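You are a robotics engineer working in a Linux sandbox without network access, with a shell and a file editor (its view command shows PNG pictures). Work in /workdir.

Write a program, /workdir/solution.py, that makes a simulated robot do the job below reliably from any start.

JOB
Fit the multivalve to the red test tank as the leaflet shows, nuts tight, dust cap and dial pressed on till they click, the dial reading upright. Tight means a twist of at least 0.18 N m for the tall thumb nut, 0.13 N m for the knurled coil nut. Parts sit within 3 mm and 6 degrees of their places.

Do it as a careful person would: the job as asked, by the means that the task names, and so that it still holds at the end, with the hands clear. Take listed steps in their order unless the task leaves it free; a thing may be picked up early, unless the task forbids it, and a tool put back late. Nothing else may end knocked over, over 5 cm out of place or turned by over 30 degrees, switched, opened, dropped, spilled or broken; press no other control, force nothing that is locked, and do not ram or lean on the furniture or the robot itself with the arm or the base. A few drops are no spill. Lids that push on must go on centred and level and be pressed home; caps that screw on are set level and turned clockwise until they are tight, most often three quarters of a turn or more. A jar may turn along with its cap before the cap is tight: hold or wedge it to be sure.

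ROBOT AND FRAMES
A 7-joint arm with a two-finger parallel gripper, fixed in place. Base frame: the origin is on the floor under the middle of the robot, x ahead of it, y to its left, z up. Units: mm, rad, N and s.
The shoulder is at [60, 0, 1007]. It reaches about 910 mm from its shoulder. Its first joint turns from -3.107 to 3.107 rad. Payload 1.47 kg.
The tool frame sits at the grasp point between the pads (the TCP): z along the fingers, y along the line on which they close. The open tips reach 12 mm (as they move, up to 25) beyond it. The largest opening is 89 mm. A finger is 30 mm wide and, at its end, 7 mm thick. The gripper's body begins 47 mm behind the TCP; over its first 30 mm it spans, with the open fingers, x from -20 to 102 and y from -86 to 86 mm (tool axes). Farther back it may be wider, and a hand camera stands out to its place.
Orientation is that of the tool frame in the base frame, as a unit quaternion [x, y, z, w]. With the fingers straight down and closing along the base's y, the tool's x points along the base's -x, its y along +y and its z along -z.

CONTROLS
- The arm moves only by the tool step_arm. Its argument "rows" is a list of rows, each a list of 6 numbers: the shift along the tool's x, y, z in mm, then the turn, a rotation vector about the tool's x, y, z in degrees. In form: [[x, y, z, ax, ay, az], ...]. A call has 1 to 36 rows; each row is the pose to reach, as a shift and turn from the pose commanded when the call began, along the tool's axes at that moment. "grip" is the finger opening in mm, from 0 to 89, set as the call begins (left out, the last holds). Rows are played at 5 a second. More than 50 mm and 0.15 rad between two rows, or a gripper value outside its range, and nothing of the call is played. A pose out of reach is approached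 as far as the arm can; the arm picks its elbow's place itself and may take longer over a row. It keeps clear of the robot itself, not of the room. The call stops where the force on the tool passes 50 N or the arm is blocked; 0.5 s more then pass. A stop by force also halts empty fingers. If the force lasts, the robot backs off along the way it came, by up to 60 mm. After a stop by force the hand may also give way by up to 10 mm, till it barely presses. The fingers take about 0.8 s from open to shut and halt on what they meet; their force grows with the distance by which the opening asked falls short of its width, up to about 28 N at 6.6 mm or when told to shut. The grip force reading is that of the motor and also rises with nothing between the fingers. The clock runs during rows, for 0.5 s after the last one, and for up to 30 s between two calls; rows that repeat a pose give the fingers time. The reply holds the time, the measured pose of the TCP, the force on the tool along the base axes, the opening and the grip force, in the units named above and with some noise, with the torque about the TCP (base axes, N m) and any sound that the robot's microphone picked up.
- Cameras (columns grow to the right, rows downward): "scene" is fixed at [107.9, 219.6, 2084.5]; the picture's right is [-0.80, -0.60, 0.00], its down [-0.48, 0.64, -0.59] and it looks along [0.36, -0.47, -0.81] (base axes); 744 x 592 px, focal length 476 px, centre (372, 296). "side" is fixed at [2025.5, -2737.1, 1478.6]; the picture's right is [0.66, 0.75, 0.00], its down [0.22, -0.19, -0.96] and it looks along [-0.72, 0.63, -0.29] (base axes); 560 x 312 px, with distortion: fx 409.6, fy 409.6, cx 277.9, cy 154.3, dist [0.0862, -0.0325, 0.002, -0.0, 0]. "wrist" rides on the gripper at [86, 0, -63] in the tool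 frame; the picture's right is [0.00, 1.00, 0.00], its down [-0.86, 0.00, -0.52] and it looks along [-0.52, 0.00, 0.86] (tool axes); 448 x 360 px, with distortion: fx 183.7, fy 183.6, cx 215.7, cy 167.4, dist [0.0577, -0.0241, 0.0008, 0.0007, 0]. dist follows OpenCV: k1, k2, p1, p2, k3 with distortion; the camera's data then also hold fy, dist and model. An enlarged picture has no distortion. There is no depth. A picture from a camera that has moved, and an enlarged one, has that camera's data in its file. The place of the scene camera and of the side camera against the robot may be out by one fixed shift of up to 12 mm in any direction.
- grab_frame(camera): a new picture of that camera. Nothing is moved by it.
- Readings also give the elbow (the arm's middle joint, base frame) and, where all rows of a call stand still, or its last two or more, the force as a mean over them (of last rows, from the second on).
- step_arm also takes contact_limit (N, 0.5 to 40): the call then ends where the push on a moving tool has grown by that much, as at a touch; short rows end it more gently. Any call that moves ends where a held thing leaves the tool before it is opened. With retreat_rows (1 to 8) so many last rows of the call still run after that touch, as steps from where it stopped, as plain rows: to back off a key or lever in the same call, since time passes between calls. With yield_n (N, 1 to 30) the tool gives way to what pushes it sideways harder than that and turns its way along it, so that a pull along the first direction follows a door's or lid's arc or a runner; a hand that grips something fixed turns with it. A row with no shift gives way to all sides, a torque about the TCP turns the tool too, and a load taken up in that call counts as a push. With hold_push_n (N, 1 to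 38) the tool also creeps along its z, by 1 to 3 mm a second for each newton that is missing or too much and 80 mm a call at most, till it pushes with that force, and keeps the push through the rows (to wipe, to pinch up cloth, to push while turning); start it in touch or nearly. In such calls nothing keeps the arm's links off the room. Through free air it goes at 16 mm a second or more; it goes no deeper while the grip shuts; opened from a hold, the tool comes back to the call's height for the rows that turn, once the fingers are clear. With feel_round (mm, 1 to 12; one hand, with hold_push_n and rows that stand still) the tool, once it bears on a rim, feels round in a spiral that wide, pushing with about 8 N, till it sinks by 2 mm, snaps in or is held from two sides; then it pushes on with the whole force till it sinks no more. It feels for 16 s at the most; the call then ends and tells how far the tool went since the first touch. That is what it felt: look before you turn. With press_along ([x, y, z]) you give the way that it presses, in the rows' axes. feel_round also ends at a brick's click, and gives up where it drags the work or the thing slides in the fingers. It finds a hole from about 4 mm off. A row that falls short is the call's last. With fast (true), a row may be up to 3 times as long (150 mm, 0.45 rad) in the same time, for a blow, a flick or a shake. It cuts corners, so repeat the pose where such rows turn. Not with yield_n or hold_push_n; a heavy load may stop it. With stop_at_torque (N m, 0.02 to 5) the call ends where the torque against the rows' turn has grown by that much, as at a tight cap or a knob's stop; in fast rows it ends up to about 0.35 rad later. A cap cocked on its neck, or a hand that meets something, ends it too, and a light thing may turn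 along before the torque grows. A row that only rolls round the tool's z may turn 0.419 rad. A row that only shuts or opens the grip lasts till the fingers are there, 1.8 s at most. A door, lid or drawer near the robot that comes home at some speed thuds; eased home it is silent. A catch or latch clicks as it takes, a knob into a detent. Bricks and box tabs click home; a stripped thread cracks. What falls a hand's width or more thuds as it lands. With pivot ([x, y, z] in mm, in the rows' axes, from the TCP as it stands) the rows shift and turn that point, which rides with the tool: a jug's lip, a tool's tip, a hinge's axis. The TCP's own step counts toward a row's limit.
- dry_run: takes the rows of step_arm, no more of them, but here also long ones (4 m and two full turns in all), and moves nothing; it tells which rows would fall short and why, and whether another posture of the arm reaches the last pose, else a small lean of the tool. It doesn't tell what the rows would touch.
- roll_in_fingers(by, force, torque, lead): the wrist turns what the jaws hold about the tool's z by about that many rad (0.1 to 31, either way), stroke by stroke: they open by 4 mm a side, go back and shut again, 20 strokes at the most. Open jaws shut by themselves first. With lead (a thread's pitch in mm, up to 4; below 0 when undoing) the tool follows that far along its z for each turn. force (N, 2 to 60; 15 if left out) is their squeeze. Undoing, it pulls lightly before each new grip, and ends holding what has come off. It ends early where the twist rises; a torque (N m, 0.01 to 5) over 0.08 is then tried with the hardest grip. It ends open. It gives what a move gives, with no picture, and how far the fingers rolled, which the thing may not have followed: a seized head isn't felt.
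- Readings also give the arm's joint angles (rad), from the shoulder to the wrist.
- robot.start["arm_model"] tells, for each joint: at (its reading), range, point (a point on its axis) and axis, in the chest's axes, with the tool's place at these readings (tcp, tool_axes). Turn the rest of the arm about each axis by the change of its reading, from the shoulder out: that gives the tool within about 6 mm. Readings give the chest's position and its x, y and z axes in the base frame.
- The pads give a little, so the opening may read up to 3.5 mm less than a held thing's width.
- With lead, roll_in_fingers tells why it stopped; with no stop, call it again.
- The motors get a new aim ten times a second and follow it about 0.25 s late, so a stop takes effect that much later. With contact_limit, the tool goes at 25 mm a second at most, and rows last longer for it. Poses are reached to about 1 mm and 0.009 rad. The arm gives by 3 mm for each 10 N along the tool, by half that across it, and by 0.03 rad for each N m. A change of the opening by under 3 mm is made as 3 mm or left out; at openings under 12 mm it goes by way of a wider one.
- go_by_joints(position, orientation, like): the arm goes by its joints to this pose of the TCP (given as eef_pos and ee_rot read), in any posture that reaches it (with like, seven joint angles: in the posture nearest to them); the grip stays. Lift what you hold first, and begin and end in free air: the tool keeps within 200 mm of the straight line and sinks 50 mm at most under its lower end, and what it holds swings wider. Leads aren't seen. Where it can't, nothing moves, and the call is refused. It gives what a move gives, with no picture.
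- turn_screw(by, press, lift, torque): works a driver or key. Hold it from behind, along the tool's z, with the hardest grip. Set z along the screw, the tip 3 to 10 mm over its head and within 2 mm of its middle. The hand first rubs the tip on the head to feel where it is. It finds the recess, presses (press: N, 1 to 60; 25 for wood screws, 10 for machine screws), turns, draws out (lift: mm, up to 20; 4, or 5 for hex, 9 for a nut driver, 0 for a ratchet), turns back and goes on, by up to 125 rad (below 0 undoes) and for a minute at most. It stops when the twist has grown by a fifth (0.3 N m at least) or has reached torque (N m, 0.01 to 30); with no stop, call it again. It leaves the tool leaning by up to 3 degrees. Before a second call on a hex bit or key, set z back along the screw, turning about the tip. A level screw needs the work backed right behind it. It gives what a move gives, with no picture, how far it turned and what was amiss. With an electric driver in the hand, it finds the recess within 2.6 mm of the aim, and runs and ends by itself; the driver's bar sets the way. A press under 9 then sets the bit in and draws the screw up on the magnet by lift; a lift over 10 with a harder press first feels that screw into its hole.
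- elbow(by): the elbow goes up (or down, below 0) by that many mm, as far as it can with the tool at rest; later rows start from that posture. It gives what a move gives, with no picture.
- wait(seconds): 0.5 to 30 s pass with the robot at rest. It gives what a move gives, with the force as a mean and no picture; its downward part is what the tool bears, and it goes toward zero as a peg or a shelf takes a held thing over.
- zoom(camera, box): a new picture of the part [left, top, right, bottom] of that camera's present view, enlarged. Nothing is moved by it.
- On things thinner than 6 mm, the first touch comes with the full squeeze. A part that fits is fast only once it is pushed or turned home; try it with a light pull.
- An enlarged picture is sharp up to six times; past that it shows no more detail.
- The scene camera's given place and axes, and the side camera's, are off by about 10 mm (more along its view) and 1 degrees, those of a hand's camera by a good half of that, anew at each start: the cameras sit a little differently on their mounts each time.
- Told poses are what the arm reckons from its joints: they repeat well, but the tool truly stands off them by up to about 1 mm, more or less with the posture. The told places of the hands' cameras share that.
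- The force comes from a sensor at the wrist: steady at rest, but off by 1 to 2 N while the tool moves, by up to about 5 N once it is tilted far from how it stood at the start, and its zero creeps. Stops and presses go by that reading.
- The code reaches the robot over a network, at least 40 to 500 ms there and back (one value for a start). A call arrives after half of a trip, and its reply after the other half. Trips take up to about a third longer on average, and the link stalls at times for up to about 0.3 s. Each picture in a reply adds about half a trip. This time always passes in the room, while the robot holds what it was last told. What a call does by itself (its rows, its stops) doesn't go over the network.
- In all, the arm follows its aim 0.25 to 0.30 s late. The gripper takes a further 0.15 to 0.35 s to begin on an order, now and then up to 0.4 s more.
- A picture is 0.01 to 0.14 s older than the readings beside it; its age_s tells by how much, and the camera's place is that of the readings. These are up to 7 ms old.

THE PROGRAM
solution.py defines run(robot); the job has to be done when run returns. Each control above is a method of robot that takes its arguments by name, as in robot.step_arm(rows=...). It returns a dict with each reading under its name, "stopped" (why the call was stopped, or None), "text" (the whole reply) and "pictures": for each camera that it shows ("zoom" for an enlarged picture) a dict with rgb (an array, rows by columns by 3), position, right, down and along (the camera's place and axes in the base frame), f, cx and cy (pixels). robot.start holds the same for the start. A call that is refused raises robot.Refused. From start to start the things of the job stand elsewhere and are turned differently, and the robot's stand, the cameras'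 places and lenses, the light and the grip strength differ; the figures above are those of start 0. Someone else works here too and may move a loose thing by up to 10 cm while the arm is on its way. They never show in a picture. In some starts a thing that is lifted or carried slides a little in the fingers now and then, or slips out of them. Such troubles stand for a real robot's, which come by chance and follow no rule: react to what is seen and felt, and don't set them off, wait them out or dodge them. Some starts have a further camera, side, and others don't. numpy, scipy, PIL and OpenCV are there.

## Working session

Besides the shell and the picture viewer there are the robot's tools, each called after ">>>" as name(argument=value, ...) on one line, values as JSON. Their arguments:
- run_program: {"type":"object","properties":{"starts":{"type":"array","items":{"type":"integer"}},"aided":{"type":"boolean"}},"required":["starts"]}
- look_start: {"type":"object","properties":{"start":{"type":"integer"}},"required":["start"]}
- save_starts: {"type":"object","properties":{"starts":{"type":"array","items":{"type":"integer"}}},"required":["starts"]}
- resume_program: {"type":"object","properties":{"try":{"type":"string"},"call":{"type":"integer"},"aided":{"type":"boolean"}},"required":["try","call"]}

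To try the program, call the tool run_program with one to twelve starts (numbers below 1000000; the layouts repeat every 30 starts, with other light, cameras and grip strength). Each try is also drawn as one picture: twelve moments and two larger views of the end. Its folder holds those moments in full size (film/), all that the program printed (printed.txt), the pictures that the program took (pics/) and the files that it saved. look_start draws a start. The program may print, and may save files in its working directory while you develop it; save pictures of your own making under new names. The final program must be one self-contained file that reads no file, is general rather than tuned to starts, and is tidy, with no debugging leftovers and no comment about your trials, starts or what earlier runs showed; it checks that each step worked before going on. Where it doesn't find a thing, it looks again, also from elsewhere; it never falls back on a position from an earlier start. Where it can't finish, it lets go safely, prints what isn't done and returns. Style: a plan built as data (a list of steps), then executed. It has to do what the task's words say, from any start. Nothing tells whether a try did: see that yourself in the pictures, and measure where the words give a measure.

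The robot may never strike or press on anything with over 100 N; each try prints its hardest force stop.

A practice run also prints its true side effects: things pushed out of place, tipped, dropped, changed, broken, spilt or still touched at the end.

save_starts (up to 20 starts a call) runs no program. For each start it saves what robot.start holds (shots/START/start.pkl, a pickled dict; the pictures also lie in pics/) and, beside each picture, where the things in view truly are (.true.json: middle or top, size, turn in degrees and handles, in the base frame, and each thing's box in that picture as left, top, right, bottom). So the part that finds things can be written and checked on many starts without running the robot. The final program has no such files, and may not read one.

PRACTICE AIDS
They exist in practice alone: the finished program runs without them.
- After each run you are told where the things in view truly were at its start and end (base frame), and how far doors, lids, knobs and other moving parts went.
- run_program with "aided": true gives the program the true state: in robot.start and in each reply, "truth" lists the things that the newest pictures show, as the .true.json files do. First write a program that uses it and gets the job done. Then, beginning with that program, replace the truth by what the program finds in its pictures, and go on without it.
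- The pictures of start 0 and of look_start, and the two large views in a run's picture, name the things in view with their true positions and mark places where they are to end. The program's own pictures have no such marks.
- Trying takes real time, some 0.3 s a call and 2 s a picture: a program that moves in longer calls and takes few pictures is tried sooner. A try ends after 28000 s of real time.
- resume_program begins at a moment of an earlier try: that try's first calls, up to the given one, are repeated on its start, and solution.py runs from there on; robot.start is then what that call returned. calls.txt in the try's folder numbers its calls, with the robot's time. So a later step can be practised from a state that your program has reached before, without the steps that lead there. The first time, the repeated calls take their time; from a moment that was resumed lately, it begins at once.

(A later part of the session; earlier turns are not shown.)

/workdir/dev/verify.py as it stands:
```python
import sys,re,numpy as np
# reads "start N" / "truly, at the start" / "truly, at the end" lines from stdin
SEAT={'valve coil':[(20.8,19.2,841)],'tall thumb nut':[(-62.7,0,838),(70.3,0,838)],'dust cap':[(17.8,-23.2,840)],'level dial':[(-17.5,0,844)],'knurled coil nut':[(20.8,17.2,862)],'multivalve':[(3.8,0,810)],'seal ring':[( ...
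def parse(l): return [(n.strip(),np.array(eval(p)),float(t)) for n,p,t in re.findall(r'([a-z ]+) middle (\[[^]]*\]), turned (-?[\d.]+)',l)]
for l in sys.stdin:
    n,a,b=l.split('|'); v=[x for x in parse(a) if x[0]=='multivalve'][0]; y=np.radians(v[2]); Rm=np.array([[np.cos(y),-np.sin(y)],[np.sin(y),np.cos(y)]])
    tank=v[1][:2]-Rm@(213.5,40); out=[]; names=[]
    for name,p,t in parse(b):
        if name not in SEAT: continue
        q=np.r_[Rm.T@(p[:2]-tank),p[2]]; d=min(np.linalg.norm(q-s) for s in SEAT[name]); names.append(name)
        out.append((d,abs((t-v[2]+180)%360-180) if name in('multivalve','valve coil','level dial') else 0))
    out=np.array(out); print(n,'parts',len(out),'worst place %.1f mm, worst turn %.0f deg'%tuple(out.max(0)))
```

>>> run_program(starts=[312,313,314,315,316,317,318,319,320,321,322,323])

```text
start 312: the program ran to its end; ended at 1071 s after 422 calls; force stops 0; side effects: none; picture: runs/055_start312/film.png
truly, at the start (base frame, mm): seal ring middle [605.0, -81.0, 753.0], turned -45.0 degrees; multivalve middle [767.0, -17.0, 799.0], turned -45.0 degrees; valve coil middle [389.0, 86.0, 754.0], turned -93.0 degrees; tall thumb nut middle [433.0, 37.0, 753.0], turned 177.0 degrees; tall thumb nut middle [369.0, 247.0, 753.0], turned -162.0 degrees; dust cap middle [512.0, 203.0, 748.0], turned -15.0 degrees; level dial middle [391.0, 177.0, 748.0], turned -161.0 degrees; knurled coil nut middle [479.0, 7.0, 747.0], turned -60.0 degrees
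truly, at the end (base frame, mm): multivalve middle [590.0, 103.0, 810.0], turned -45.0 degrees; valve coil middle [615.0, 105.0, 841.0], turned -46.0 degrees; tall thumb nut middle [543.0, 150.0, 838.0], turned 110.0 degrees; tall thumb nut middle [636.0, 57.0, 838.0], turned -22.0 degrees; dust cap middle [583.0, 77.0, 840.0], turned -44.0 degrees; level dial middle [575.0, 118.0, 844.0], turned -45.0 degrees; knurled coil nut middle [614.0, 103.0, 862.0], turned 138.0 degrees; multivalve leaflet middle [777.0, 284.0, 873.0], turned -59.0 degrees
Done: seal ring round the collar.
Done: multivalve on the studs.
Setback: the part slipped out of the fingers.
Done: first thumb nut tight.
Done: second thumb nut tight.
Done: dust cap clicked on.
Done: dial clicked on upright.
Done: coil on its post.
Done: coil nut tight.

start 313: the program ran to its end; ended at 1053 s after 394 calls; force stops 0; side effects: none; picture: runs/055_start313/film.png
truly, at the start (base frame, mm): seal ring middle [640.0, -46.0, 753.0], turned -45.0 degrees; multivalve middle [802.0, 19.0, 799.0], turned -45.0 degrees; valve coil middle [553.0, 218.0, 754.0], turned 55.0 degrees; tall thumb nut middle [418.0, 196.0, 753.0], turned 112.0 degrees; tall thumb nut middle [641.0, 278.0, 753.0], turned -116.0 degrees; dust cap middle [526.0, 336.0, 748.0], turned -143.0 degrees; level dial middle [476.0, 151.0, 748.0], turned 30.0 degrees; knurled coil nut middle [526.0, 17.0, 747.0], turned 109.0 degrees
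truly, at the end (base frame, mm): seal ring middle [623.0, 141.0, 812.0], turned -42.0 degrees; multivalve middle [626.0, 138.0, 810.0], turned -45.0 degrees; valve coil middle [651.0, 140.0, 841.0], turned -45.0 degrees; tall thumb nut middle [672.0, 92.0, 838.0], turned -88.0 degrees; tall thumb nut middle [578.0, 185.0, 838.0], turned 21.0 degrees; dust cap middle [619.0, 112.0, 840.0], turned -97.0 degrees; level dial middle [611.0, 153.0, 844.0], turned -44.0 degrees; knurled coil nut middle [650.0, 139.0, 862.0], turned -69.0 degrees; multivalve leaflet middle [811.0, 356.0, 873.0], turned -39.0 degrees
Done: seal ring round the collar.
Done: multivalve on the studs.
Done: first thumb nut tight.
Done: second thumb nut tight.
Done: dust cap clicked on.
Done: dial clicked on upright.
Done: coil on its post.
Done: coil nut tight.

start 314: the program ran to its end; ended at 1071 s after 434 calls; force stops 0; side effects: none; picture: runs/055_start314/film.png
truly, at the start (base frame, mm): seal ring middle [370.0, 265.0, 753.0], turned -90.0 degrees; multivalve middle [530.0, 196.0, 799.0], turned -90.0 degrees; valve coil middle [444.0, 546.0, 754.0], turned -167.0 degrees; tall thumb nut middle [538.0, 549.0, 753.0], turned 148.0 degrees; tall thumb nut middle [361.0, 404.0, 753.0], turned -97.0 degrees; dust cap middle [541.0, 298.0, 748.0], turned 85.0 degrees; level dial middle [632.0, 360.0, 748.0], turned -173.0 degrees; knurled coil nut middle [402.0, 643.0, 747.0], turned -4.0 degrees
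truly, at the end (base frame, mm): seal ring middle [490.0, 409.0, 812.0], turned -91.0 degrees; multivalve middle [491.0, 406.0, 810.0], turned -90.0 degrees; valve coil middle [510.0, 389.0, 841.0], turned -90.0 degrees; tall thumb nut middle [490.0, 340.0, 838.0], turned -37.0 degrees; tall thumb nut middle [490.0, 472.0, 838.0], turned -7.0 degrees; dust cap middle [468.0, 392.0, 840.0], turned 98.0 degrees; level dial middle [491.0, 427.0, 844.0], turned -92.0 degrees; knurled coil nut middle [508.0, 389.0, 862.0], turned 165.0 degrees; multivalve leaflet middle [788.0, 393.0, 873.0], turned -89.0 degrees
Done: seal ring round the collar.
Done: multivalve on the studs.
Done: first thumb nut tight.
Done: second thumb nut tight.
Done: dust cap clicked on.
Done: dial clicked on upright.
Done: coil on its post.
Done: coil nut tight.

start 315: the program ran to its end; ended at 1029 s after 416 calls; force stops 0; side effects: none; picture: runs/055_start315/film.png
truly, at the start (base frame, mm): seal ring middle [713.0, -193.0, 753.0], turned -48.0 degrees; multivalve middle [873.0, -123.0, 799.0], turned -45.0 degrees; valve coil middle [611.0, 155.0, 754.0], turned -82.0 degrees; tall thumb nut middle [468.0, -12.0, 753.0], turned 169.0 degrees; tall thumb nut middle [542.0, -46.0, 753.0], turned 91.0 degrees; dust cap middle [520.0, 162.0, 748.0], turned -29.0 degrees; level dial middle [529.0, 70.0, 748.0], turned -63.0 degrees; knurled coil nut middle [434.0, 39.0, 747.0], turned -144.0 degrees
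truly, at the end (base frame, mm): seal ring middle [693.0, 0.0, 812.0], turned -45.0 degrees; multivalve middle [696.0, -3.0, 810.0], turned -45.0 degrees; valve coil middle [722.0, -2.0, 841.0], turned -46.0 degrees; tall thumb nut middle [742.0, -49.0, 838.0], turned -68.0 degrees; tall thumb nut middle [649.0, 44.0, 838.0], turned -156.0 degrees; dust cap middle [690.0, -29.0, 840.0], turned -29.0 degrees; level dial middle [681.0, 12.0, 844.0], turned -44.0 degrees; knurled coil nut middle [720.0, -3.0, 862.0], turned 76.0 degrees; multivalve leaflet middle [852.0, 192.0, 873.0], turned -60.0 degrees
Done: seal ring round the collar.
Done: multivalve on the studs.
Done: first thumb nut tight.
Done: second thumb nut tight.
Done: dust cap clicked on.
Done: dial clicked on upright.
Done: coil on its post.
Done: coil nut tight.

start 316: the program ran to its end; ended at 1007 s after 392 calls; force stops 0; side effects: none; picture: runs/055_start316/film.png
truly, at the start (base frame, mm): seal ring middle [640.0, -117.0, 753.0], turned -45.0 degrees; multivalve middle [802.0, -52.0, 799.0], turned -45.0 degrees; valve coil middle [548.0, -41.0, 754.0], turned -3.0 degrees; tall thumb nut middle [569.0, 230.0, 753.0], turned -90.0 degrees; tall thumb nut middle [482.0, 29.0, 753.0], turned 121.0 degrees; dust cap middle [466.0, -30.0, 748.0], turned 23.0 degrees; level dial middle [430.0, 126.0, 748.0], turned 36.0 degrees; knurled coil nut middle [394.0, 55.0, 747.0], turned -137.0 degrees
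truly, at the end (base frame, mm): multivalve middle [626.0, 68.0, 810.0], turned -45.0 degrees; valve coil middle [651.0, 69.0, 841.0], turned -45.0 degrees; tall thumb nut middle [672.0, 21.0, 838.0], turned -67.0 degrees; tall thumb nut middle [578.0, 115.0, 838.0], turned -21.0 degrees; dust cap middle [619.0, 41.0, 840.0], turned -23.0 degrees; level dial middle [611.0, 82.0, 844.0], turned -43.0 degrees; knurled coil nut middle [650.0, 68.0, 862.0], turned 78.0 degrees; multivalve leaflet middle [867.0, 138.0, 873.0], turned -46.0 degrees
Done: seal ring round the collar.
Done: multivalve on the studs.
Done: first thumb nut tight.
Done: second thumb nut tight.
Done: dust cap clicked on.
Done: dial clicked on upright.
Done: coil on its post.
Done: coil nut tight.

start 317: the program ran to its end; ended at 1379 s after 505 calls; force stops 0; side effects: none; picture: runs/055_start317/film.png
truly, at the start (base frame, mm): seal ring middle [674.0, -11.0, 753.0], turned -50.0 degrees; multivalve middle [837.0, 54.0, 799.0], turned -45.0 degrees; valve coil middle [479.0, 258.0, 754.0], turned 155.0 degrees; tall thumb nut middle [568.0, 282.0, 753.0], turned 170.0 degrees; tall thumb nut middle [400.0, 201.0, 753.0], turned 20.0 degrees; dust cap middle [589.0, 51.0, 748.0], turned -36.0 degrees; level dial middle [528.0, 74.0, 748.0], turned 52.0 degrees; knurled coil nut middle [676.0, 329.0, 747.0], turned 25.0 degrees
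truly, at the end (base frame, mm): seal ring middle [658.0, 176.0, 812.0], turned -54.0 degrees; multivalve middle [661.0, 174.0, 810.0], turned -45.0 degrees; valve coil middle [687.0, 176.0, 841.0], turned -45.0 degrees; tall thumb nut middle [614.0, 221.0, 838.0], turned -4.0 degrees; tall thumb nut middle [707.0, 127.0, 838.0], turned -44.0 degrees; dust cap middle [655.0, 148.0, 840.0], turned 5.0 degrees; level dial middle [646.0, 189.0, 844.0], turned -43.0 degrees; knurled coil nut middle [685.0, 174.0, 862.0], turned -150.0 degrees; multivalve leaflet middle [853.0, 417.0, 873.0], turned -56.0 degrees
Done: seal ring round the collar.
Done: multivalve on the studs.
Setback: the part slipped out of the fingers.
Done: first thumb nut tight.
Done: second thumb nut tight.
Done: dust cap clicked on.
Done: dial clicked on upright.
Setback: the part slipped out of the fingers.
Done: coil on its post.
Done: coil nut tight.

start 318: the program ran to its end; ended at 1223 s after 510 calls; force stops 0; side effects: none; picture: runs/055_start318/film.png
truly, at the start (base frame, mm): seal ring middle [712.0, -256.0, 753.0], turned -48.0 degrees; multivalve middle [873.0, -194.0, 799.0], turned -45.0 degrees; valve coil middle [516.0, -41.0, 754.0], turned -120.0 degrees; tall thumb nut middle [718.0, 102.0, 753.0], turned -50.0 degrees; tall thumb nut middle [622.0, -250.0, 753.0], turned -161.0 degrees; dust cap middle [476.0, 27.0, 748.0], turned 87.0 degrees; level dial middle [577.0, 91.0, 748.0], turned 10.0 degrees
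truly, at the end (base frame, mm): seal ring middle [692.0, -71.0, 812.0], turned -49.0 degrees; multivalve middle [696.0, -74.0, 810.0], turned -45.0 degrees; valve coil middle [721.0, -72.0, 841.0], turned -44.0 degrees; tall thumb nut middle [742.0, -120.0, 838.0], turned -32.0 degrees; tall thumb nut middle [649.0, -27.0, 838.0], turned 156.0 degrees; dust cap middle [689.0, -100.0, 840.0], turned 107.0 degrees; level dial middle [681.0, -59.0, 844.0], turned -45.0 degrees; knurled coil nut middle [720.0, -74.0, 862.0], turned -106.0 degrees; multivalve leaflet middle [926.0, 127.0, 873.0], turned -53.0 degrees
Done: seal ring round the collar.
Done: multivalve on the studs.
Done: first thumb nut tight.
Done: second thumb nut tight.
Done: dust cap clicked on.
Setback: the dial does not sit right.
Done: dial clicked on upright.
Done: coil on its post.
Done: coil nut tight.

start 319: the program ran to its end; ended at 1046 s after 406 calls; force stops 0; side effects: none; picture: runs/055_start319/film.png
truly, at the start (base frame, mm): seal ring middle [677.0, -158.0, 753.0], turned -47.0 degrees; multivalve middle [837.0, -88.0, 799.0], turned -45.0 degrees; valve coil middle [483.0, 3.0, 754.0], turned 72.0 degrees; tall thumb nut middle [700.0, 212.0, 753.0], turned 72.0 degrees; tall thumb nut middle [500.0, 113.0, 753.0], turned -35.0 degrees; dust cap middle [424.0, 145.0, 748.0], turned 103.0 degrees; level dial middle [379.0, 65.0, 748.0], turned -111.0 degrees; knurled coil nut middle [540.0, -44.0, 747.0], turned 128.0 degrees
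truly, at the end (base frame, mm): multivalve middle [660.0, 33.0, 810.0], turned -45.0 degrees; valve coil middle [686.0, 34.0, 841.0], turned -45.0 degrees; tall thumb nut middle [614.0, 79.0, 838.0], turned -142.0 degrees; tall thumb nut middle [707.0, -14.0, 838.0], turned -51.0 degrees; dust cap middle [654.0, 7.0, 840.0], turned 147.0 degrees; level dial middle [646.0, 48.0, 844.0], turned -45.0 degrees; knurled coil nut middle [684.0, 33.0, 862.0], turned -15.0 degrees; multivalve leaflet middle [903.0, 228.0, 873.0], turned -41.0 degrees
Done: seal ring round the collar.
Done: multivalve on the studs.
Done: first thumb nut tight.
Done: second thumb nut tight.
Done: dust cap clicked on.
Done: dial clicked on upright.
Done: coil on its post.
Done: coil nut tight.

start 320: the program ran to its end; ended at 1096 s after 413 calls; force stops 0; side effects: none; picture: runs/055_start320/film.png
truly, at the start (base frame, mm): seal ring middle [370.0, 65.0, 753.0], turned -90.0 degrees; multivalve middle [530.0, -4.0, 799.0], turned -90.0 degrees; valve coil middle [598.0, 212.0, 754.0], turned 94.0 degrees; tall thumb nut middle [568.0, 433.0, 753.0], turned 85.0 degrees; tall thumb nut middle [362.0, 330.0, 753.0], turned 45.0 degrees; dust cap middle [612.0, 58.0, 748.0], turned -49.0 degrees; level dial middle [547.0, 354.0, 748.0], turned -171.0 degrees; knurled coil nut middle [288.0, 260.0, 747.0], turned -70.0 degrees
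truly, at the end (base frame, mm): seal ring middle [491.0, 210.0, 812.0], turned -92.0 degrees; multivalve middle [491.0, 205.0, 810.0], turned -90.0 degrees; valve coil middle [510.0, 189.0, 841.0], turned -90.0 degrees; tall thumb nut middle [490.0, 140.0, 838.0], turned -27.0 degrees; tall thumb nut middle [490.0, 272.0, 838.0], turned -93.0 degrees; dust cap middle [468.0, 192.0, 840.0], turned 25.0 degrees; level dial middle [491.0, 226.0, 844.0], turned -91.0 degrees; knurled coil nut middle [508.0, 188.0, 862.0], turned 97.0 degrees; multivalve leaflet middle [784.0, 235.0, 873.0], turned -102.0 degrees
Done: seal ring round the collar.
Done: multivalve on the studs.
Done: first thumb nut tight.
Done: second thumb nut tight.
Done: dust cap clicked on.
Done: dial clicked on upright.
Done: coil on its post.
Done: coil nut tight.

start 321: the program ran to its end; ended at 1747 s after 825 calls; force stops 0; side effects: none; picture: runs/055_start321/film.png
truly, at the start (base frame, mm): seal ring middle [711.0, -117.0, 753.0], turned -45.0 degrees; multivalve middle [873.0, -52.0, 799.0], turned -45.0 degrees; valve coil middle [620.0, 181.0, 754.0], turned 98.0 degrees; tall thumb nut middle [516.0, 187.0, 753.0], turned 2.0 degrees; tall thumb nut middle [521.0, 17.0, 753.0], turned -19.0 degrees; dust cap middle [686.0, -186.0, 748.0], turned -55.0 degrees; level dial middle [552.0, 245.0, 748.0], turned 118.0 degrees; knurled coil nut middle [643.0, -94.0, 747.0], turned -98.0 degrees
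truly, at the end (base frame, mm): seal ring middle [694.0, 71.0, 812.0], turned -48.0 degrees; multivalve middle [696.0, 68.0, 810.0], turned -45.0 degrees; valve coil middle [722.0, 69.0, 841.0], turned -46.0 degrees; tall thumb nut middle [742.0, 21.0, 838.0], turned 121.0 degrees; tall thumb nut middle [649.0, 115.0, 838.0], turned -172.0 degrees; dust cap middle [690.0, 42.0, 840.0], turned -86.0 degrees; level dial middle [681.0, 83.0, 844.0], turned -46.0 degrees; knurled coil nut middle [720.0, 68.0, 862.0], turned -128.0 degrees; multivalve leaflet middle [905.0, 294.0, 873.0], turned -52.0 degrees
Done: seal ring round the collar.
Setback: the part slipped out of the fingers.
Setback: the part slipped out of the fingers.
Done: multivalve on the studs.
Done: first thumb nut tight.
Setback: the part slipped out of the fingers.
Setback: the part slipped out of the fingers.
Done: second thumb nut tight.
Done: dust cap clicked on.
Done: dial clicked on upright.
Setback: the coil does not sit right.
Done: coil on its post.
Setback: the part slipped out of the fingers.
Setback: the coil nut is no longer where it was seen.
Setback: the part slipped out of the fingers.
Setback: the part slipped out of the fingers.
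Setback: the part slipped out of the fingers.
Setback: the part slipped out of the fingers.
Setback: the coil nut is no longer where it was seen.
Done: coil nut tight.

start 322: the program ran to its end; ended at 1069 s after 424 calls; force stops 0; side effects: none; picture: runs/055_start322/film.png
truly, at the start (base frame, mm): seal ring middle [675.0, -81.0, 753.0], turned -45.0 degrees; multivalve middle [837.0, -17.0, 799.0], turned -45.0 degrees; valve coil middle [549.0, 285.0, 754.0], turned 20.0 degrees; tall thumb nut middle [492.0, 198.0, 753.0], turned -64.0 degrees; tall thumb nut middle [580.0, -49.0, 753.0], turned -120.0 degrees; dust cap middle [433.0, 209.0, 748.0], turned -138.0 degrees; level dial middle [487.0, 29.0, 748.0], turned -47.0 degrees; knurled coil nut middle [526.0, 142.0, 747.0], turned 27.0 degrees
truly, at the end (base frame, mm): multivalve middle [661.0, 103.0, 810.0], turned -45.0 degrees; valve coil middle [686.0, 104.0, 841.0], turned -44.0 degrees; tall thumb nut middle [707.0, 57.0, 838.0], turned -114.0 degrees; tall thumb nut middle [614.0, 150.0, 838.0], turned -152.0 degrees; dust cap middle [655.0, 77.0, 840.0], turned 160.0 degrees; level dial middle [646.0, 118.0, 844.0], turned -44.0 degrees; knurled coil nut middle [685.0, 103.0, 862.0], turned 123.0 degrees; multivalve leaflet middle [850.0, 256.0, 873.0], turned -55.0 degrees
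Setback: the seal ring has turned in the fingers.
Done: seal ring round the collar.
Done: multivalve on the studs.
Done: first thumb nut tight.
Done: second thumb nut tight.
Done: dust cap clicked on.
Done: dial clicked on upright.
Done: coil on its post.
Done: coil nut tight.

start 323: the program ran to its end; ended at 1050 s after 428 calls; force stops 0; side effects: none; picture: runs/055_start323/film.png
truly, at the start (base frame, mm): seal ring middle [357.0, 237.0, 753.0], turned -45.0 degrees; multivalve middle [519.0, 301.0, 799.0], turned -45.0 degrees; valve coil middle [533.0, 395.0, 754.0], turned 158.0 degrees; tall thumb nut middle [182.0, 294.0, 753.0], turned -68.0 degrees; tall thumb nut middle [376.0, 567.0, 753.0], turned -17.0 degrees; dust cap middle [186.0, 394.0, 748.0], turned 96.0 degrees; level dial middle [258.0, 577.0, 748.0], turned -115.0 degrees; knurled coil nut middle [189.0, 539.0, 747.0], turned 37.0 degrees
truly, at the end (base frame, mm): seal ring middle [340.0, 424.0, 812.0], turned -42.0 degrees; multivalve middle [342.0, 422.0, 810.0], turned -45.0 degrees; valve coil middle [367.0, 423.0, 841.0], turned -45.0 degrees; tall thumb nut middle [389.0, 375.0, 838.0], turned -97.0 degrees; tall thumb nut middle [295.0, 468.0, 838.0], turned -67.0 degrees; dust cap middle [335.0, 396.0, 840.0], turned 111.0 degrees; level dial middle [327.0, 437.0, 844.0], turned -42.0 degrees; knurled coil nut middle [366.0, 422.0, 862.0], turned -152.0 degrees; multivalve leaflet middle [602.0, 574.0, 873.0], turned -54.0 degrees
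Done: seal ring round the collar.
Done: multivalve on the studs.
Setback: the part slipped out of the fingers.
Done: first thumb nut tight.
Done: second thumb nut tight.
Done: dust cap clicked on.
Done: dial clicked on upright.
Done: coil on its post.
Done: coil nut tight.
```

```bash
cd /workdir && python3 dev/verify.py <<'EOF'
312|multivalve middle [767.0, -17.0, 799.0], turned -45.0|multivalve middle [590.0, 103.0, 810.0], turned -45.0 degrees; valve coil middle [615.0, 105.0, 841.0], turned -46.0 degrees; tall thumb nut middle [543.0, 150.0, 838.0], turned 110.0 degrees; tall thumb nut middle [636.0, 57.0, 838.0], turned -22.0 degrees; dust cap middle [583.0, 77.0, 840.0], turned -44.0 degrees; level dial middle [575.0, 118.0, 844.0], turned -45.0 degrees; knurled coil nut middle [614.0, 103.0, 862.0], turned 138.0
313|multivalve middle [802.0, 19.0, 799.0], turned -45.0|seal ring middle [623.0, 141.0, 812.0], turned -42.0 degrees; multivalve middle [626.0, 138.0, 810.0], turned -45.0 degrees; valve coil middle [651.0, 140.0, 841.0], turned -45.0 degrees; tall thumb nut middle [672.0, 92.0, 838.0], turned -88.0 degrees; tall thumb nut middle [578.0, 185.0, 838.0], turned 21.0 degrees; dust cap middle [619.0, 112.0, 840.0], turned -97.0 degrees; level dial middle [611.0, 153.0, 844.0], turned -44.0 degrees; knurled coil nut middle [650.0, 139.0, 862.0], turned -69.0
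314|multivalve middle [530.0, 196.0, 799.0], turned -90.0|seal ring middle [490.0, 409.0, 812.0], turned -91.0 degrees; multivalve middle [491.0, 406.0, 810.0], turned -90.0 degrees; valve coil middle [510.0, 389.0, 841.0], turned -90.0 degrees; tall thumb nut middle [490.0, 340.0, 838.0], turned -37.0 degrees; tall thumb nut middle [490.0, 472.0, 838.0], turned -7.0 degrees; dust cap middle [468.0, 392.0, 840.0], turned 98.0 degrees; level dial middle [491.0, 427.0, 844.0], turned -92.0 degrees; knurled coil nut middle [508.0, 389.0, 862.0], turned 165.0
315|multivalve middle [873.0, -123.0, 799.0], turned -45.0|seal ring middle [693.0, 0.0, 812.0], turned -45.0 degrees; multivalve middle [696.0, -3.0, 810.0], turned -45.0 degrees; valve coil middle [722.0, -2.0, 841.0], turned -46.0 degrees; tall thumb nut middle [742.0, -49.0, 838.0], turned -68.0 degrees; tall thumb nut middle [649.0, 44.0, 838.0], turned -156.0 degrees; dust cap middle [690.0, -29.0, 840.0], turned -29.0 degrees; level dial middle [681.0, 12.0, 844.0], turned -44.0 degrees; knurled coil nut middle [720.0, -3.0, 862.0], turned 76.0
316|multivalve middle [802.0, -52.0, 799.0], turned -45.0|multivalve middle [626.0, 68.0, 810.0], turned -45.0 degrees; valve coil middle [651.0, 69.0, 841.0], turned -45.0 degrees; tall thumb nut middle [672.0, 21.0, 838.0], turned -67.0 degrees; tall thumb nut middle [578.0, 115.0, 838.0], turned -21.0 degrees; dust cap middle [619.0, 41.0, 840.0], turned -23.0 degrees; level dial middle [611.0, 82.0, 844.0], turned -43.0 degrees; knurled coil nut middle [650.0, 68.0, 862.0], turned 78.0
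317|multivalve middle [837.0, 54.0, 799.0], turned -45.0|seal ring middle [658.0, 176.0, 812.0], turned -54.0 degrees; multivalve middle [661.0, 174.0, 810.0], turned -45.0 degrees; valve coil middle [687.0, 176.0, 841.0], turned -45.0 degrees; tall thumb nut middle [614.0, 221.0, 838.0], turned -4.0 degrees; tall thumb nut middle [707.0, 127.0, 838.0], turned -44.0 degrees; dust cap middle [655.0, 148.0, 840.0], turned 5.0 degrees; level dial middle [646.0, 189.0, 844.0], turned -43.0 degrees; knurled coil nut middle [685.0, 174.0, 862.0], turned -150.0
318|multivalve middle [873.0, -194.0, 799.0], turned -45.0|seal ring middle [692.0, -71.0, 812.0], turned -49.0 degrees; multivalve middle [696.0, -74.0, 810.0], turned -45.0 degrees; valve coil middle [721.0, -72.0, 841.0], turned -44.0 degrees; tall thumb nut middle [742.0, -120.0, 838.0], turned -32.0 degrees; tall thumb nut middle [649.0, -27.0, 838.0], turned 156.0 degrees; dust cap middle [689.0, -100.0, 840.0], turned 107.0 degrees; level dial middle [681.0, -59.0, 844.0], turned -45.0 degrees; knurled coil nut middle [720.0, -74.0, 862.0], turned -106.0
319|multivalve middle [837.0, -88.0, 799.0], turned -45.0|multivalve middle [660.0, 33.0, 810.0], turned -45.0 degrees; valve coil middle [686.0, 34.0, 841.0], turned -45.0 degrees; tall thumb nut middle [614.0, 79.0, 838.0], turned -142.0 degrees; tall thumb nut middle [707.0, -14.0, 838.0], turned -51.0 degrees; dust cap middle [654.0, 7.0, 840.0], turned 147.0 degrees; level dial middle [646.0, 48.0, 844.0], turned -45.0 degrees; knurled coil nut middle [684.0, 33.0, 862.0], turned -15.0
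320|multivalve middle [530.0, -4.0, 799.0], turned -90.0|seal ring middle [491.0, 210.0, 812.0], turned -92.0 degrees; multivalve middle [491.0, 205.0, 810.0], turned -90.0 degrees; valve coil middle [510.0, 189.0, 841.0], turned -90.0 degrees; tall thumb nut middle [490.0, 140.0, 838.0], turned -27.0 degrees; tall thumb nut middle [490.0, 272.0, 838.0], turned -93.0 degrees; dust cap middle [468.0, 192.0, 840.0], turned 25.0 degrees; level dial middle [491.0, 226.0, 844.0], turned -91.0 degrees; knurled coil nut middle [508.0, 188.0, 862.0], turned 97.0
321|multivalve middle [873.0, -52.0, 799.0], turned -45.0|seal ring middle [694.0, 71.0, 812.0], turned -48.0 degrees; multivalve middle [696.0, 68.0, 810.0], turned -45.0 degrees; valve coil middle [722.0, 69.0, 841.0], turned -46.0 degrees; tall thumb nut middle [742.0, 21.0, 838.0], turned 121.0 degrees; tall thumb nut middle [649.0, 115.0, 838.0], turned -172.0 degrees; dust cap middle [690.0, 42.0, 840.0], turned -86.0 degrees; level dial middle [681.0, 83.0, 844.0], turned -46.0 degrees; knurled coil nut middle [720.0, 68.0, 862.0], turned -128.0
322|multivalve middle [837.0, -17.0, 799.0], turned -45.0|multivalve middle [661.0, 103.0, 810.0], turned -45.0 degrees; valve coil middle [686.0, 104.0, 841.0], turned -44.0 degrees; tall thumb nut middle [707.0, 57.0, 838.0], turned -114.0 degrees; tall thumb nut middle [614.0, 150.0, 838.0], turned -152.0 degrees; dust cap middle [655.0, 77.0, 840.0], turned 160.0 degrees; level dial middle [646.0, 118.0, 844.0], turned -44.0 degrees; knurled coil nut middle [685.0, 103.0, 862.0], turned 123.0
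323|multivalve middle [519.0, 301.0, 799.0], turned -45.0|seal ring middle [340.0, 424.0, 812.0], turned -42.0 degrees; multivalve middle [342.0, 422.0, 810.0], turned -45.0 degrees; valve coil middle [367.0, 423.0, 841.0], turned -45.0 degrees; tall thumb nut middle [389.0, 375.0, 838.0], turned -97.0 degrees; tall thumb nut middle [295.0, 468.0, 838.0], turned -67.0 degrees; dust cap middle [335.0, 396.0, 840.0], turned 111.0 degrees; level dial middle [327.0, 437.0, 844.0], turned -42.0 degrees; knurled coil nut middle [366.0, 422.0, 862.0], turned -152.0
EOF
cmp solution.py dev/clean_v3.py && echo same
```

```text
312 parts 7 worst place 1.8 mm, worst turn 1 deg
313 parts 8 worst place 1.2 mm, worst turn 1 deg
314 parts 8 worst place 1.2 mm, worst turn 2 deg
315 parts 8 worst place 1.8 mm, worst turn 1 deg
316 parts 7 worst place 1.2 mm, worst turn 2 deg
317 parts 8 worst place 1.1 mm, worst turn 2 deg
318 parts 8 worst place 1.8 mm, worst turn 1 deg
319 parts 7 worst place 1.3 mm, worst turn 0 deg
320 parts 8 worst place 1.4 mm, worst turn 1 deg
321 parts 8 worst place 1.5 mm, worst turn 1 deg
322 parts 7 worst place 1.1 mm, worst turn 1 deg
323 parts 8 worst place 1.6 mm, worst turn 3 deg
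same
```

>>> run_program(starts=[324,325,326,327,328,329,330,331,332,333,334,335])

```text
start 324: the program ran to its end; ended at 1118 s after 458 calls; force stops 0; side effects: none; picture: runs/056_start324/film.png
truly, at the start (base frame, mm): seal ring middle [427.0, 162.0, 753.0], turned -39.0 degrees; multivalve middle [590.0, 231.0, 799.0], turned -45.0 degrees; valve coil middle [222.0, 500.0, 754.0], turned 16.0 degrees; tall thumb nut middle [188.0, 401.0, 753.0], turned -80.0 degrees; tall thumb nut middle [269.0, 375.0, 753.0], turned 43.0 degrees; dust cap middle [372.0, 520.0, 748.0], turned 117.0 degrees; level dial middle [524.0, 423.0, 748.0], turned 156.0 degrees; knurled coil nut middle [311.0, 230.0, 747.0], turned 85.0 degrees
truly, at the end (base frame, mm): seal ring middle [411.0, 354.0, 812.0], turned -36.0 degrees; multivalve middle [413.0, 350.0, 810.0], turned -45.0 degrees; valve coil middle [438.0, 352.0, 841.0], turned -45.0 degrees; tall thumb nut middle [460.0, 304.0, 838.0], turned 96.0 degrees; tall thumb nut middle [366.0, 397.0, 838.0], turned -37.0 degrees; dust cap middle [407.0, 324.0, 840.0], turned 129.0 degrees; level dial middle [398.0, 365.0, 844.0], turned -47.0 degrees; knurled coil nut middle [437.0, 351.0, 862.0], turned -99.0 degrees; multivalve leaflet middle [598.0, 595.0, 873.0], turned -42.0 degrees
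Done: seal ring round the collar.
Done: multivalve on the studs.
Setback: the thumb nut is no longer where it was seen.
Setback: the thumb nut does not come down.
Done: first thumb nut tight.
Setback: the thumb nut is no longer where it was seen.
Setback: the part slipped out of the fingers.
Done: second thumb nut tight.
Done: dust cap clicked on.
Done: dial clicked on upright.
Done: coil on its post.
Done: coil nut tight.

start 325: the program ran to its end; ended at 982 s after 400 calls; force stops 0; side effects: none; picture: runs/056_start325/film.png
truly, at the start (base frame, mm): seal ring middle [711.0, -187.0, 753.0], turned -45.0 degrees; multivalve middle [873.0, -123.0, 799.0], turned -45.0 degrees; valve coil middle [630.0, 118.0, 754.0], turned -4.0 degrees; tall thumb nut middle [566.0, -119.0, 753.0], turned 48.0 degrees; tall thumb nut middle [669.0, 197.0, 753.0], turned 171.0 degrees; dust cap middle [643.0, -245.0, 748.0], turned 50.0 degrees; level dial middle [630.0, -160.0, 748.0], turned 162.0 degrees; knurled coil nut middle [776.0, -241.0, 747.0], turned -148.0 degrees
truly, at the end (base frame, mm): seal ring middle [693.0, 0.0, 812.0], turned -43.0 degrees; multivalve middle [696.0, -3.0, 810.0], turned -45.0 degrees; valve coil middle [722.0, -1.0, 841.0], turned -45.0 degrees; tall thumb nut middle [649.0, 44.0, 838.0], turned -20.0 degrees; tall thumb nut middle [742.0, -49.0, 838.0], turned -77.0 degrees; dust cap middle [690.0, -29.0, 840.0], turned 35.0 degrees; level dial middle [682.0, 12.0, 844.0], turned -44.0 degrees; knurled coil nut middle [720.0, -3.0, 862.0], turned 19.0 degrees; multivalve leaflet middle [885.0, 235.0, 873.0], turned -36.0 degrees
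Done: seal ring round the collar.
Done: multivalve on the studs.
Done: first thumb nut tight.
Done: second thumb nut tight.
Done: dust cap clicked on.
Done: dial clicked on upright.
Done: coil on its post.
Done: coil nut tight.

start 326: the program ran to its end; ended at 1258 s after 563 calls; force stops 0; side effects: none; picture: runs/056_start326/film.png
truly, at the start (base frame, mm): seal ring middle [673.0, -152.0, 753.0], turned -38.0 degrees; multivalve middle [837.0, -88.0, 799.0], turned -45.0 degrees; valve coil middle [817.0, 43.0, 754.0], turned 79.0 degrees; tall thumb nut middle [582.0, 257.0, 753.0], turned 60.0 degrees; tall thumb nut middle [383.0, 32.0, 753.0], turned 118.0 degrees; dust cap middle [482.0, 50.0, 748.0], turned -44.0 degrees; level dial middle [522.0, 201.0, 748.0], turned 156.0 degrees; knurled coil nut middle [543.0, -89.0, 747.0], turned 135.0 degrees
truly, at the end (base frame, mm): seal ring middle [658.0, 35.0, 812.0], turned -33.0 degrees; multivalve middle [661.0, 32.0, 810.0], turned -45.0 degrees; valve coil middle [687.0, 34.0, 841.0], turned -44.0 degrees; tall thumb nut middle [614.0, 79.0, 838.0], turned -105.0 degrees; tall thumb nut middle [707.0, -14.0, 838.0], turned 7.0 degrees; dust cap middle [655.0, 6.0, 840.0], turned -88.0 degrees; level dial middle [646.0, 47.0, 844.0], turned -42.0 degrees; knurled coil nut middle [685.0, 32.0, 862.0], turned -41.0 degrees; multivalve leaflet middle [845.0, 247.0, 873.0], turned -53.0 degrees
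Done: seal ring round the collar.
Setback: the multivalve has turned in the fingers.
Done: multivalve on the studs.
Setback: the part slipped out of the fingers.
Setback: the part slipped out of the fingers.
Done: first thumb nut tight.
Setback: the thumb nut is no longer where it was seen.
Setback: the part slipped out of the fingers.
Done: second thumb nut tight.
Done: dust cap clicked on.
Done: dial clicked on upright.
Setback: there is no way to carry the coil.
Done: coil on its post.
Done: coil nut tight.

start 327: the program ran to its end; ended at 1263 s after 471 calls; force stops 0; side effects: none; picture: runs/056_start327/film.png
truly, at the start (base frame, mm): seal ring middle [711.0, -187.0, 753.0], turned -45.0 degrees; multivalve middle [873.0, -123.0, 799.0], turned -45.0 degrees; valve coil middle [599.0, 110.0, 754.0], turned -85.0 degrees; tall thumb nut middle [703.0, -102.0, 755.0], turned -2.0 degrees; tall thumb nut middle [538.0, -72.0, 753.0], turned 88.0 degrees; level dial middle [733.0, 182.0, 748.0], turned 168.0 degrees; knurled coil nut middle [602.0, -46.0, 747.0], turned -54.0 degrees
truly, at the end (base frame, mm): multivalve middle [696.0, -3.0, 810.0], turned -45.0 degrees; valve coil middle [721.0, -2.0, 841.0], turned -45.0 degrees; tall thumb nut middle [649.0, 44.0, 838.0], turned -63.0 degrees; tall thumb nut middle [742.0, -49.0, 838.0], turned -38.0 degrees; dust cap middle [689.0, -29.0, 840.0], turned -61.0 degrees; level dial middle [681.0, 12.0, 844.0], turned -44.0 degrees; knurled coil nut middle [720.0, -3.0, 862.0], turned -139.0 degrees; multivalve leaflet middle [884.0, 251.0, 873.0], turned -40.0 degrees
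Done: seal ring round the collar.
Done: multivalve on the studs.
Done: first thumb nut tight.
Done: second thumb nut tight.
Setback: the dust cap is no longer where it was seen.
Setback: the dust cap had to be pulled into the open.
Done: dust cap clicked on.
Done: dial clicked on upright.
Done: coil on its post.
Done: coil nut tight.

start 328: the program ran to its end; ended at 998 s after 399 calls; force stops 0; side effects: none; picture: runs/056_start328/film.png
truly, at the start (base frame, mm): seal ring middle [634.0, 65.0, 753.0], turned -2.0 degrees; multivalve middle [704.0, 230.0, 799.0], turned 0.0 degrees; valve coil middle [622.0, 341.0, 754.0], turned 81.0 degrees; tall thumb nut middle [507.0, 336.0, 753.0], turned -128.0 degrees; tall thumb nut middle [490.0, 56.0, 753.0], turned 43.0 degrees; dust cap middle [379.0, 57.0, 748.0], turned 16.0 degrees; level dial middle [391.0, 279.0, 748.0], turned -8.0 degrees; knurled coil nut middle [660.0, -8.0, 747.0], turned 10.0 degrees; multivalve leaflet middle [471.0, 496.0, 873.0], turned 0.0 degrees
truly, at the end (base frame, mm): seal ring middle [490.0, 189.0, 812.0], turned -4.0 degrees; multivalve middle [494.0, 190.0, 810.0], turned 0.0 degrees; valve coil middle [511.0, 209.0, 841.0], turned -1.0 degrees; tall thumb nut middle [428.0, 190.0, 838.0], turned 24.0 degrees; tall thumb nut middle [560.0, 190.0, 838.0], turned -114.0 degrees; dust cap middle [508.0, 167.0, 840.0], turned 1.0 degrees; level dial middle [473.0, 190.0, 844.0], turned 1.0 degrees; knurled coil nut middle [511.0, 207.0, 862.0], turned -84.0 degrees; multivalve leaflet middle [471.0, 496.0, 873.0], turned 0.0 degrees
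Done: seal ring round the collar.
Done: multivalve on the studs.
Done: first thumb nut tight.
Done: second thumb nut tight.
Done: dust cap clicked on.
Done: dial clicked on upright.
Done: coil on its post.
Done: coil nut tight.

start 329: the program ran to its end; ended at 1025 s after 407 calls; force stops 0; side effects: none; picture: runs/056_start329/film.png
truly, at the start (base frame, mm): seal ring middle [711.0, -117.0, 753.0], turned -45.0 degrees; multivalve middle [873.0, -52.0, 799.0], turned -45.0 degrees; valve coil middle [540.0, 131.0, 754.0], turned 126.0 degrees; tall thumb nut middle [604.0, 206.0, 753.0], turned -171.0 degrees; tall thumb nut middle [530.0, 36.0, 753.0], turned -166.0 degrees; dust cap middle [578.0, -19.0, 748.0], turned -14.0 degrees; level dial middle [612.0, -69.0, 748.0], turned -117.0 degrees; knurled coil nut middle [754.0, 163.0, 747.0], turned 75.0 degrees
truly, at the end (base frame, mm): seal ring middle [692.0, 70.0, 812.0], turned -46.0 degrees; multivalve middle [696.0, 68.0, 810.0], turned -45.0 degrees; valve coil middle [722.0, 70.0, 841.0], turned -45.0 degrees; tall thumb nut middle [742.0, 21.0, 838.0], turned -55.0 degrees; tall thumb nut middle [649.0, 115.0, 838.0], turned -24.0 degrees; dust cap middle [690.0, 42.0, 840.0], turned -59.0 degrees; level dial middle [681.0, 83.0, 844.0], turned -45.0 degrees; knurled coil nut middle [720.0, 68.0, 862.0], turned -125.0 degrees; multivalve leaflet middle [935.0, 277.0, 873.0], turned -45.0 degrees
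Done: seal ring round the collar.
Done: multivalve on the studs.
Done: first thumb nut tight.
Done: second thumb nut tight.
Done: dust cap clicked on.
Done: dial clicked on upright.
Done: coil on its post.
Done: coil nut tight.

start 330: the program ran to its end; ended at 1266 s after 518 calls; force stops 0; side effects: none; picture: runs/056_start330/film.png
truly, at the start (base frame, mm): seal ring middle [746.0, -152.0, 753.0], turned -45.0 degrees; multivalve middle [908.0, -88.0, 799.0], turned -45.0 degrees; valve coil middle [575.0, 217.0, 754.0], turned 79.0 degrees; tall thumb nut middle [773.0, -60.0, 753.0], turned 175.0 degrees; tall thumb nut middle [595.0, 118.0, 753.0], turned -162.0 degrees; dust cap middle [450.0, 61.0, 748.0], turned -84.0 degrees; level dial middle [644.0, 150.0, 748.0], turned 41.0 degrees; knurled coil nut middle [576.0, 6.0, 747.0], turned -159.0 degrees
truly, at the end (base frame, mm): multivalve middle [732.0, 33.0, 810.0], turned -45.0 degrees; valve coil middle [757.0, 34.0, 841.0], turned -44.0 degrees; tall thumb nut middle [684.0, 79.0, 838.0], turned -163.0 degrees; tall thumb nut middle [778.0, -14.0, 838.0], turned 174.0 degrees; dust cap middle [725.0, 7.0, 840.0], turned -144.0 degrees; level dial middle [717.0, 48.0, 844.0], turned -44.0 degrees; knurled coil nut middle [756.0, 33.0, 862.0], turned 66.0 degrees; multivalve leaflet middle [964.0, 112.0, 873.0], turned -38.0 degrees
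Setback: the part slipped out of the fingers.
Setback: the part slipped out of the fingers.
Setback: the seal ring is no longer where it was seen.
Setback: the seal ring is no longer where it was seen.
Setback: the seal ring is no longer where it was seen.
Setback: the seal ring is no longer where it was seen.
Done: seal ring round the collar.
Done: multivalve on the studs.
Done: first thumb nut tight.
Done: second thumb nut tight.
Done: dust cap clicked on.
Done: dial clicked on upright.
Done: coil on its post.
Done: coil nut tight.

start 331: the program ran to its end; ended at 1471 s after 782 calls; force stops 0; side effects: mv nut on the floor; picture: runs/056_start331/film.png
truly, at the start (base frame, mm): seal ring middle [677.0, -79.0, 753.0], turned -36.0 degrees; multivalve middle [837.0, -17.0, 799.0], turned -45.0 degrees; valve coil middle [570.0, 202.0, 754.0], turned -118.0 degrees; tall thumb nut middle [603.0, 264.0, 753.0], turned -180.0 degrees; tall thumb nut middle [571.0, -66.0, 753.0], turned 98.0 degrees; dust cap middle [785.0, -73.0, 748.0], turned 60.0 degrees; level dial middle [513.0, 48.0, 748.0], turned 108.0 degrees
truly, at the end (base frame, mm): seal ring middle [657.0, 106.0, 813.0], turned -36.0 degrees; multivalve middle [661.0, 103.0, 810.0], turned -45.0 degrees; valve coil middle [570.0, 202.0, 754.0], turned -118.0 degrees; tall thumb nut middle [614.0, 150.0, 838.0], turned 40.0 degrees; tall thumb nut middle [1228.0, -1248.0, 12.0], turned -175.0 degrees; dust cap middle [785.0, -73.0, 748.0], turned 60.0 degrees; level dial middle [513.0, 48.0, 748.0], turned 108.0 degrees; knurled coil nut middle [760.0, -173.0, 747.0], turned 81.0 degrees; multivalve leaflet middle [898.0, 255.0, 873.0], turned -41.0 degrees
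Done: seal ring round the collar.
Done: multivalve on the studs.
Setback: the part slipped out of the fingers.
Setback: the thumb nut is no longer where it was seen.
Setback: the thumb nut is no longer where it was seen.
Done: first thumb nut tight.
Setback: the thumb nut was not found.
Not done: second thumb nut tight, dust cap clicked on, dial clicked on upright, coil on its post, coil nut tight

start 332: the program ran to its end; ended at 1165 s after 477 calls; force stops 0; side effects: none; picture: runs/056_start332/film.png
truly, at the start (base frame, mm): seal ring middle [537.0, 475.0, 753.0], turned -2.0 degrees; multivalve middle [604.0, 630.0, 799.0], turned 0.0 degrees; valve coil middle [258.0, 538.0, 754.0], turned -51.0 degrees; tall thumb nut middle [331.0, 698.0, 753.0], turned -165.0 degrees; tall thumb nut middle [392.0, 439.0, 753.0], turned -111.0 degrees; dust cap middle [183.0, 448.0, 748.0], turned 125.0 degrees; level dial middle [452.0, 488.0, 748.0], turned -5.0 degrees; knurled coil nut middle [491.0, 564.0, 747.0], turned 66.0 degrees
truly, at the end (base frame, mm): multivalve middle [394.0, 590.0, 810.0], turned -1.0 degrees; valve coil middle [411.0, 608.0, 841.0], turned -1.0 degrees; tall thumb nut middle [328.0, 590.0, 838.0], turned 12.0 degrees; tall thumb nut middle [460.0, 590.0, 838.0], turned 23.0 degrees; dust cap middle [408.0, 567.0, 840.0], turned 169.0 degrees; level dial middle [373.0, 590.0, 844.0], turned -1.0 degrees; knurled coil nut middle [411.0, 607.0, 862.0], turned -42.0 degrees; multivalve leaflet middle [353.0, 883.0, 873.0], turned -10.0 degrees
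Done: seal ring round the collar.
Done: multivalve on the studs.
Done: first thumb nut tight.
Done: second thumb nut tight.
Done: dust cap clicked on.
Done: dial clicked on upright.
Done: coil on its post.
Done: coil nut tight.

start 333: the program ran to its end; ended at 1016 s after 402 calls; force stops 0; side effects: none; picture: runs/056_start333/film.png
truly, at the start (base frame, mm): seal ring middle [675.0, -152.0, 753.0], turned -45.0 degrees; multivalve middle [837.0, -88.0, 799.0], turned -45.0 degrees; valve coil middle [670.0, 249.0, 754.0], turned 45.0 degrees; tall thumb nut middle [443.0, 142.0, 753.0], turned 20.0 degrees; tall thumb nut middle [452.0, 53.0, 753.0], turned -34.0 degrees; dust cap middle [605.0, 153.0, 748.0], turned 131.0 degrees; level dial middle [779.0, -173.0, 748.0], turned -137.0 degrees; knurled coil nut middle [516.0, 89.0, 747.0], turned 22.0 degrees
truly, at the end (base frame, mm): seal ring middle [658.0, 35.0, 812.0], turned -39.0 degrees; multivalve middle [661.0, 32.0, 810.0], turned -45.0 degrees; valve coil middle [687.0, 34.0, 841.0], turned -46.0 degrees; tall thumb nut middle [707.0, -14.0, 838.0], turned -115.0 degrees; tall thumb nut middle [614.0, 79.0, 838.0], turned -141.0 degrees; dust cap middle [655.0, 6.0, 840.0], turned 131.0 degrees; level dial middle [646.0, 47.0, 844.0], turned -46.0 degrees; knurled coil nut middle [685.0, 32.0, 862.0], turned -156.0 degrees; multivalve leaflet middle [937.0, 162.0, 873.0], turned -39.0 degrees
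Done: seal ring round the collar.
Done: multivalve on the studs.
Done: first thumb nut tight.
Done: second thumb nut tight.
Done: dust cap clicked on.
Done: dial clicked on upright.
Done: coil on its post.
Done: coil nut tight.

start 334: the program ran to its end; ended at 554 s after 253 calls; force stops 0; side effects: none; picture: runs/056_start334/film.png
truly, at the start (base frame, mm): seal ring middle [635.0, -46.0, 753.0], turned -46.0 degrees; multivalve middle [802.0, 19.0, 799.0], turned -45.0 degrees; valve coil middle [458.0, 159.0, 754.0], turned 13.0 degrees; tall thumb nut middle [527.0, 277.0, 753.0], turned 89.0 degrees; tall thumb nut middle [621.0, 342.0, 753.0], turned -141.0 degrees; dust cap middle [586.0, 308.0, 748.0], turned -178.0 degrees; level dial middle [707.0, 231.0, 748.0], turned -45.0 degrees; knurled coil nut middle [494.0, 227.0, 747.0], turned 142.0 degrees
truly, at the end (base frame, mm): seal ring middle [622.0, 141.0, 812.0], turned -44.0 degrees; multivalve middle [847.0, 142.0, 779.0], turned -83.0 degrees; valve coil middle [458.0, 159.0, 754.0], turned 13.0 degrees; tall thumb nut middle [527.0, 277.0, 753.0], turned 89.0 degrees; tall thumb nut middle [621.0, 342.0, 753.0], turned -141.0 degrees; dust cap middle [586.0, 308.0, 748.0], turned -178.0 degrees; level dial middle [707.0, 231.0, 748.0], turned -45.0 degrees; knurled coil nut middle [494.0, 227.0, 747.0], turned 142.0 degrees; multivalve leaflet middle [875.0, 331.0, 873.0], turned -50.0 degrees
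Done: seal ring round the collar.
Setback: the part slipped out of the fingers.
Setback: there is no way to take the multivalve.
Setback: there is no way to take the multivalve.
Setback: there is no way to take the multivalve.
Setback: there is no way to take the multivalve.
Setback: there is no way to take the multivalve.
Setback: there is no way to take the multivalve.
Setback: there is no way to take the multivalve.
Setback: there is no way to take the multivalve.
Setback: there is no way to take the multivalve.
Setback: there is no way to take the multivalve.
Setback: there is no way to take the multivalve.
Setback: there is no way to take the multivalve.
Setback: there is no way to take the multivalve.
Setback: there is no way to take the multivalve.
Setback: there is no way to take the multivalve.
Setback: there is no way to take the multivalve.
Not done: multivalve on the studs, first thumb nut tight, second thumb nut tight, dust cap clicked on, dial clicked on upright, coil on its post, coil nut tight

start 335: the program ran to its end; ended at 1138 s after 501 calls; force stops 0; side effects: none; picture: runs/056_start335/film.png
truly, at the start (base frame, mm): seal ring middle [677.0, 23.0, 753.0], turned -4.0 degrees; multivalve middle [754.0, 180.0, 799.0], turned 0.0 degrees; valve coil middle [574.0, 287.0, 754.0], turned -11.0 degrees; tall thumb nut middle [389.0, 243.0, 753.0], turned -124.0 degrees; tall thumb nut middle [600.0, -27.0, 753.0], turned -109.0 degrees; dust cap middle [764.0, -3.0, 748.0], turned -132.0 degrees; level dial middle [462.0, 9.0, 748.0], turned 16.0 degrees; knurled coil nut middle [410.0, 76.0, 747.0], turned 1.0 degrees
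truly, at the end (base frame, mm): seal ring middle [541.0, 140.0, 812.0], turned -2.0 degrees; multivalve middle [545.0, 140.0, 810.0], turned 0.0 degrees; valve coil middle [562.0, 159.0, 841.0], turned 0.0 degrees; tall thumb nut middle [610.0, 140.0, 838.0], turned -72.0 degrees; tall thumb nut middle [478.0, 140.0, 838.0], turned -156.0 degrees; dust cap middle [558.0, 117.0, 840.0], turned -148.0 degrees; level dial middle [524.0, 140.0, 844.0], turned 0.0 degrees; knurled coil nut middle [562.0, 157.0, 862.0], turned -120.0 degrees; multivalve leaflet middle [550.0, 448.0, 873.0], turned -2.0 degrees
Done: seal ring round the collar.
Setback: the part slipped out of the fingers.
Done: multivalve on the studs.
Done: first thumb nut tight.
Setback: the thumb nut is no longer where it was seen.
Done: second thumb nut tight.
Done: dust cap clicked on.
Done: dial clicked on upright.
Done: coil on its post.
Setback: the part slipped out of the fingers.
Done: coil nut tight.
```

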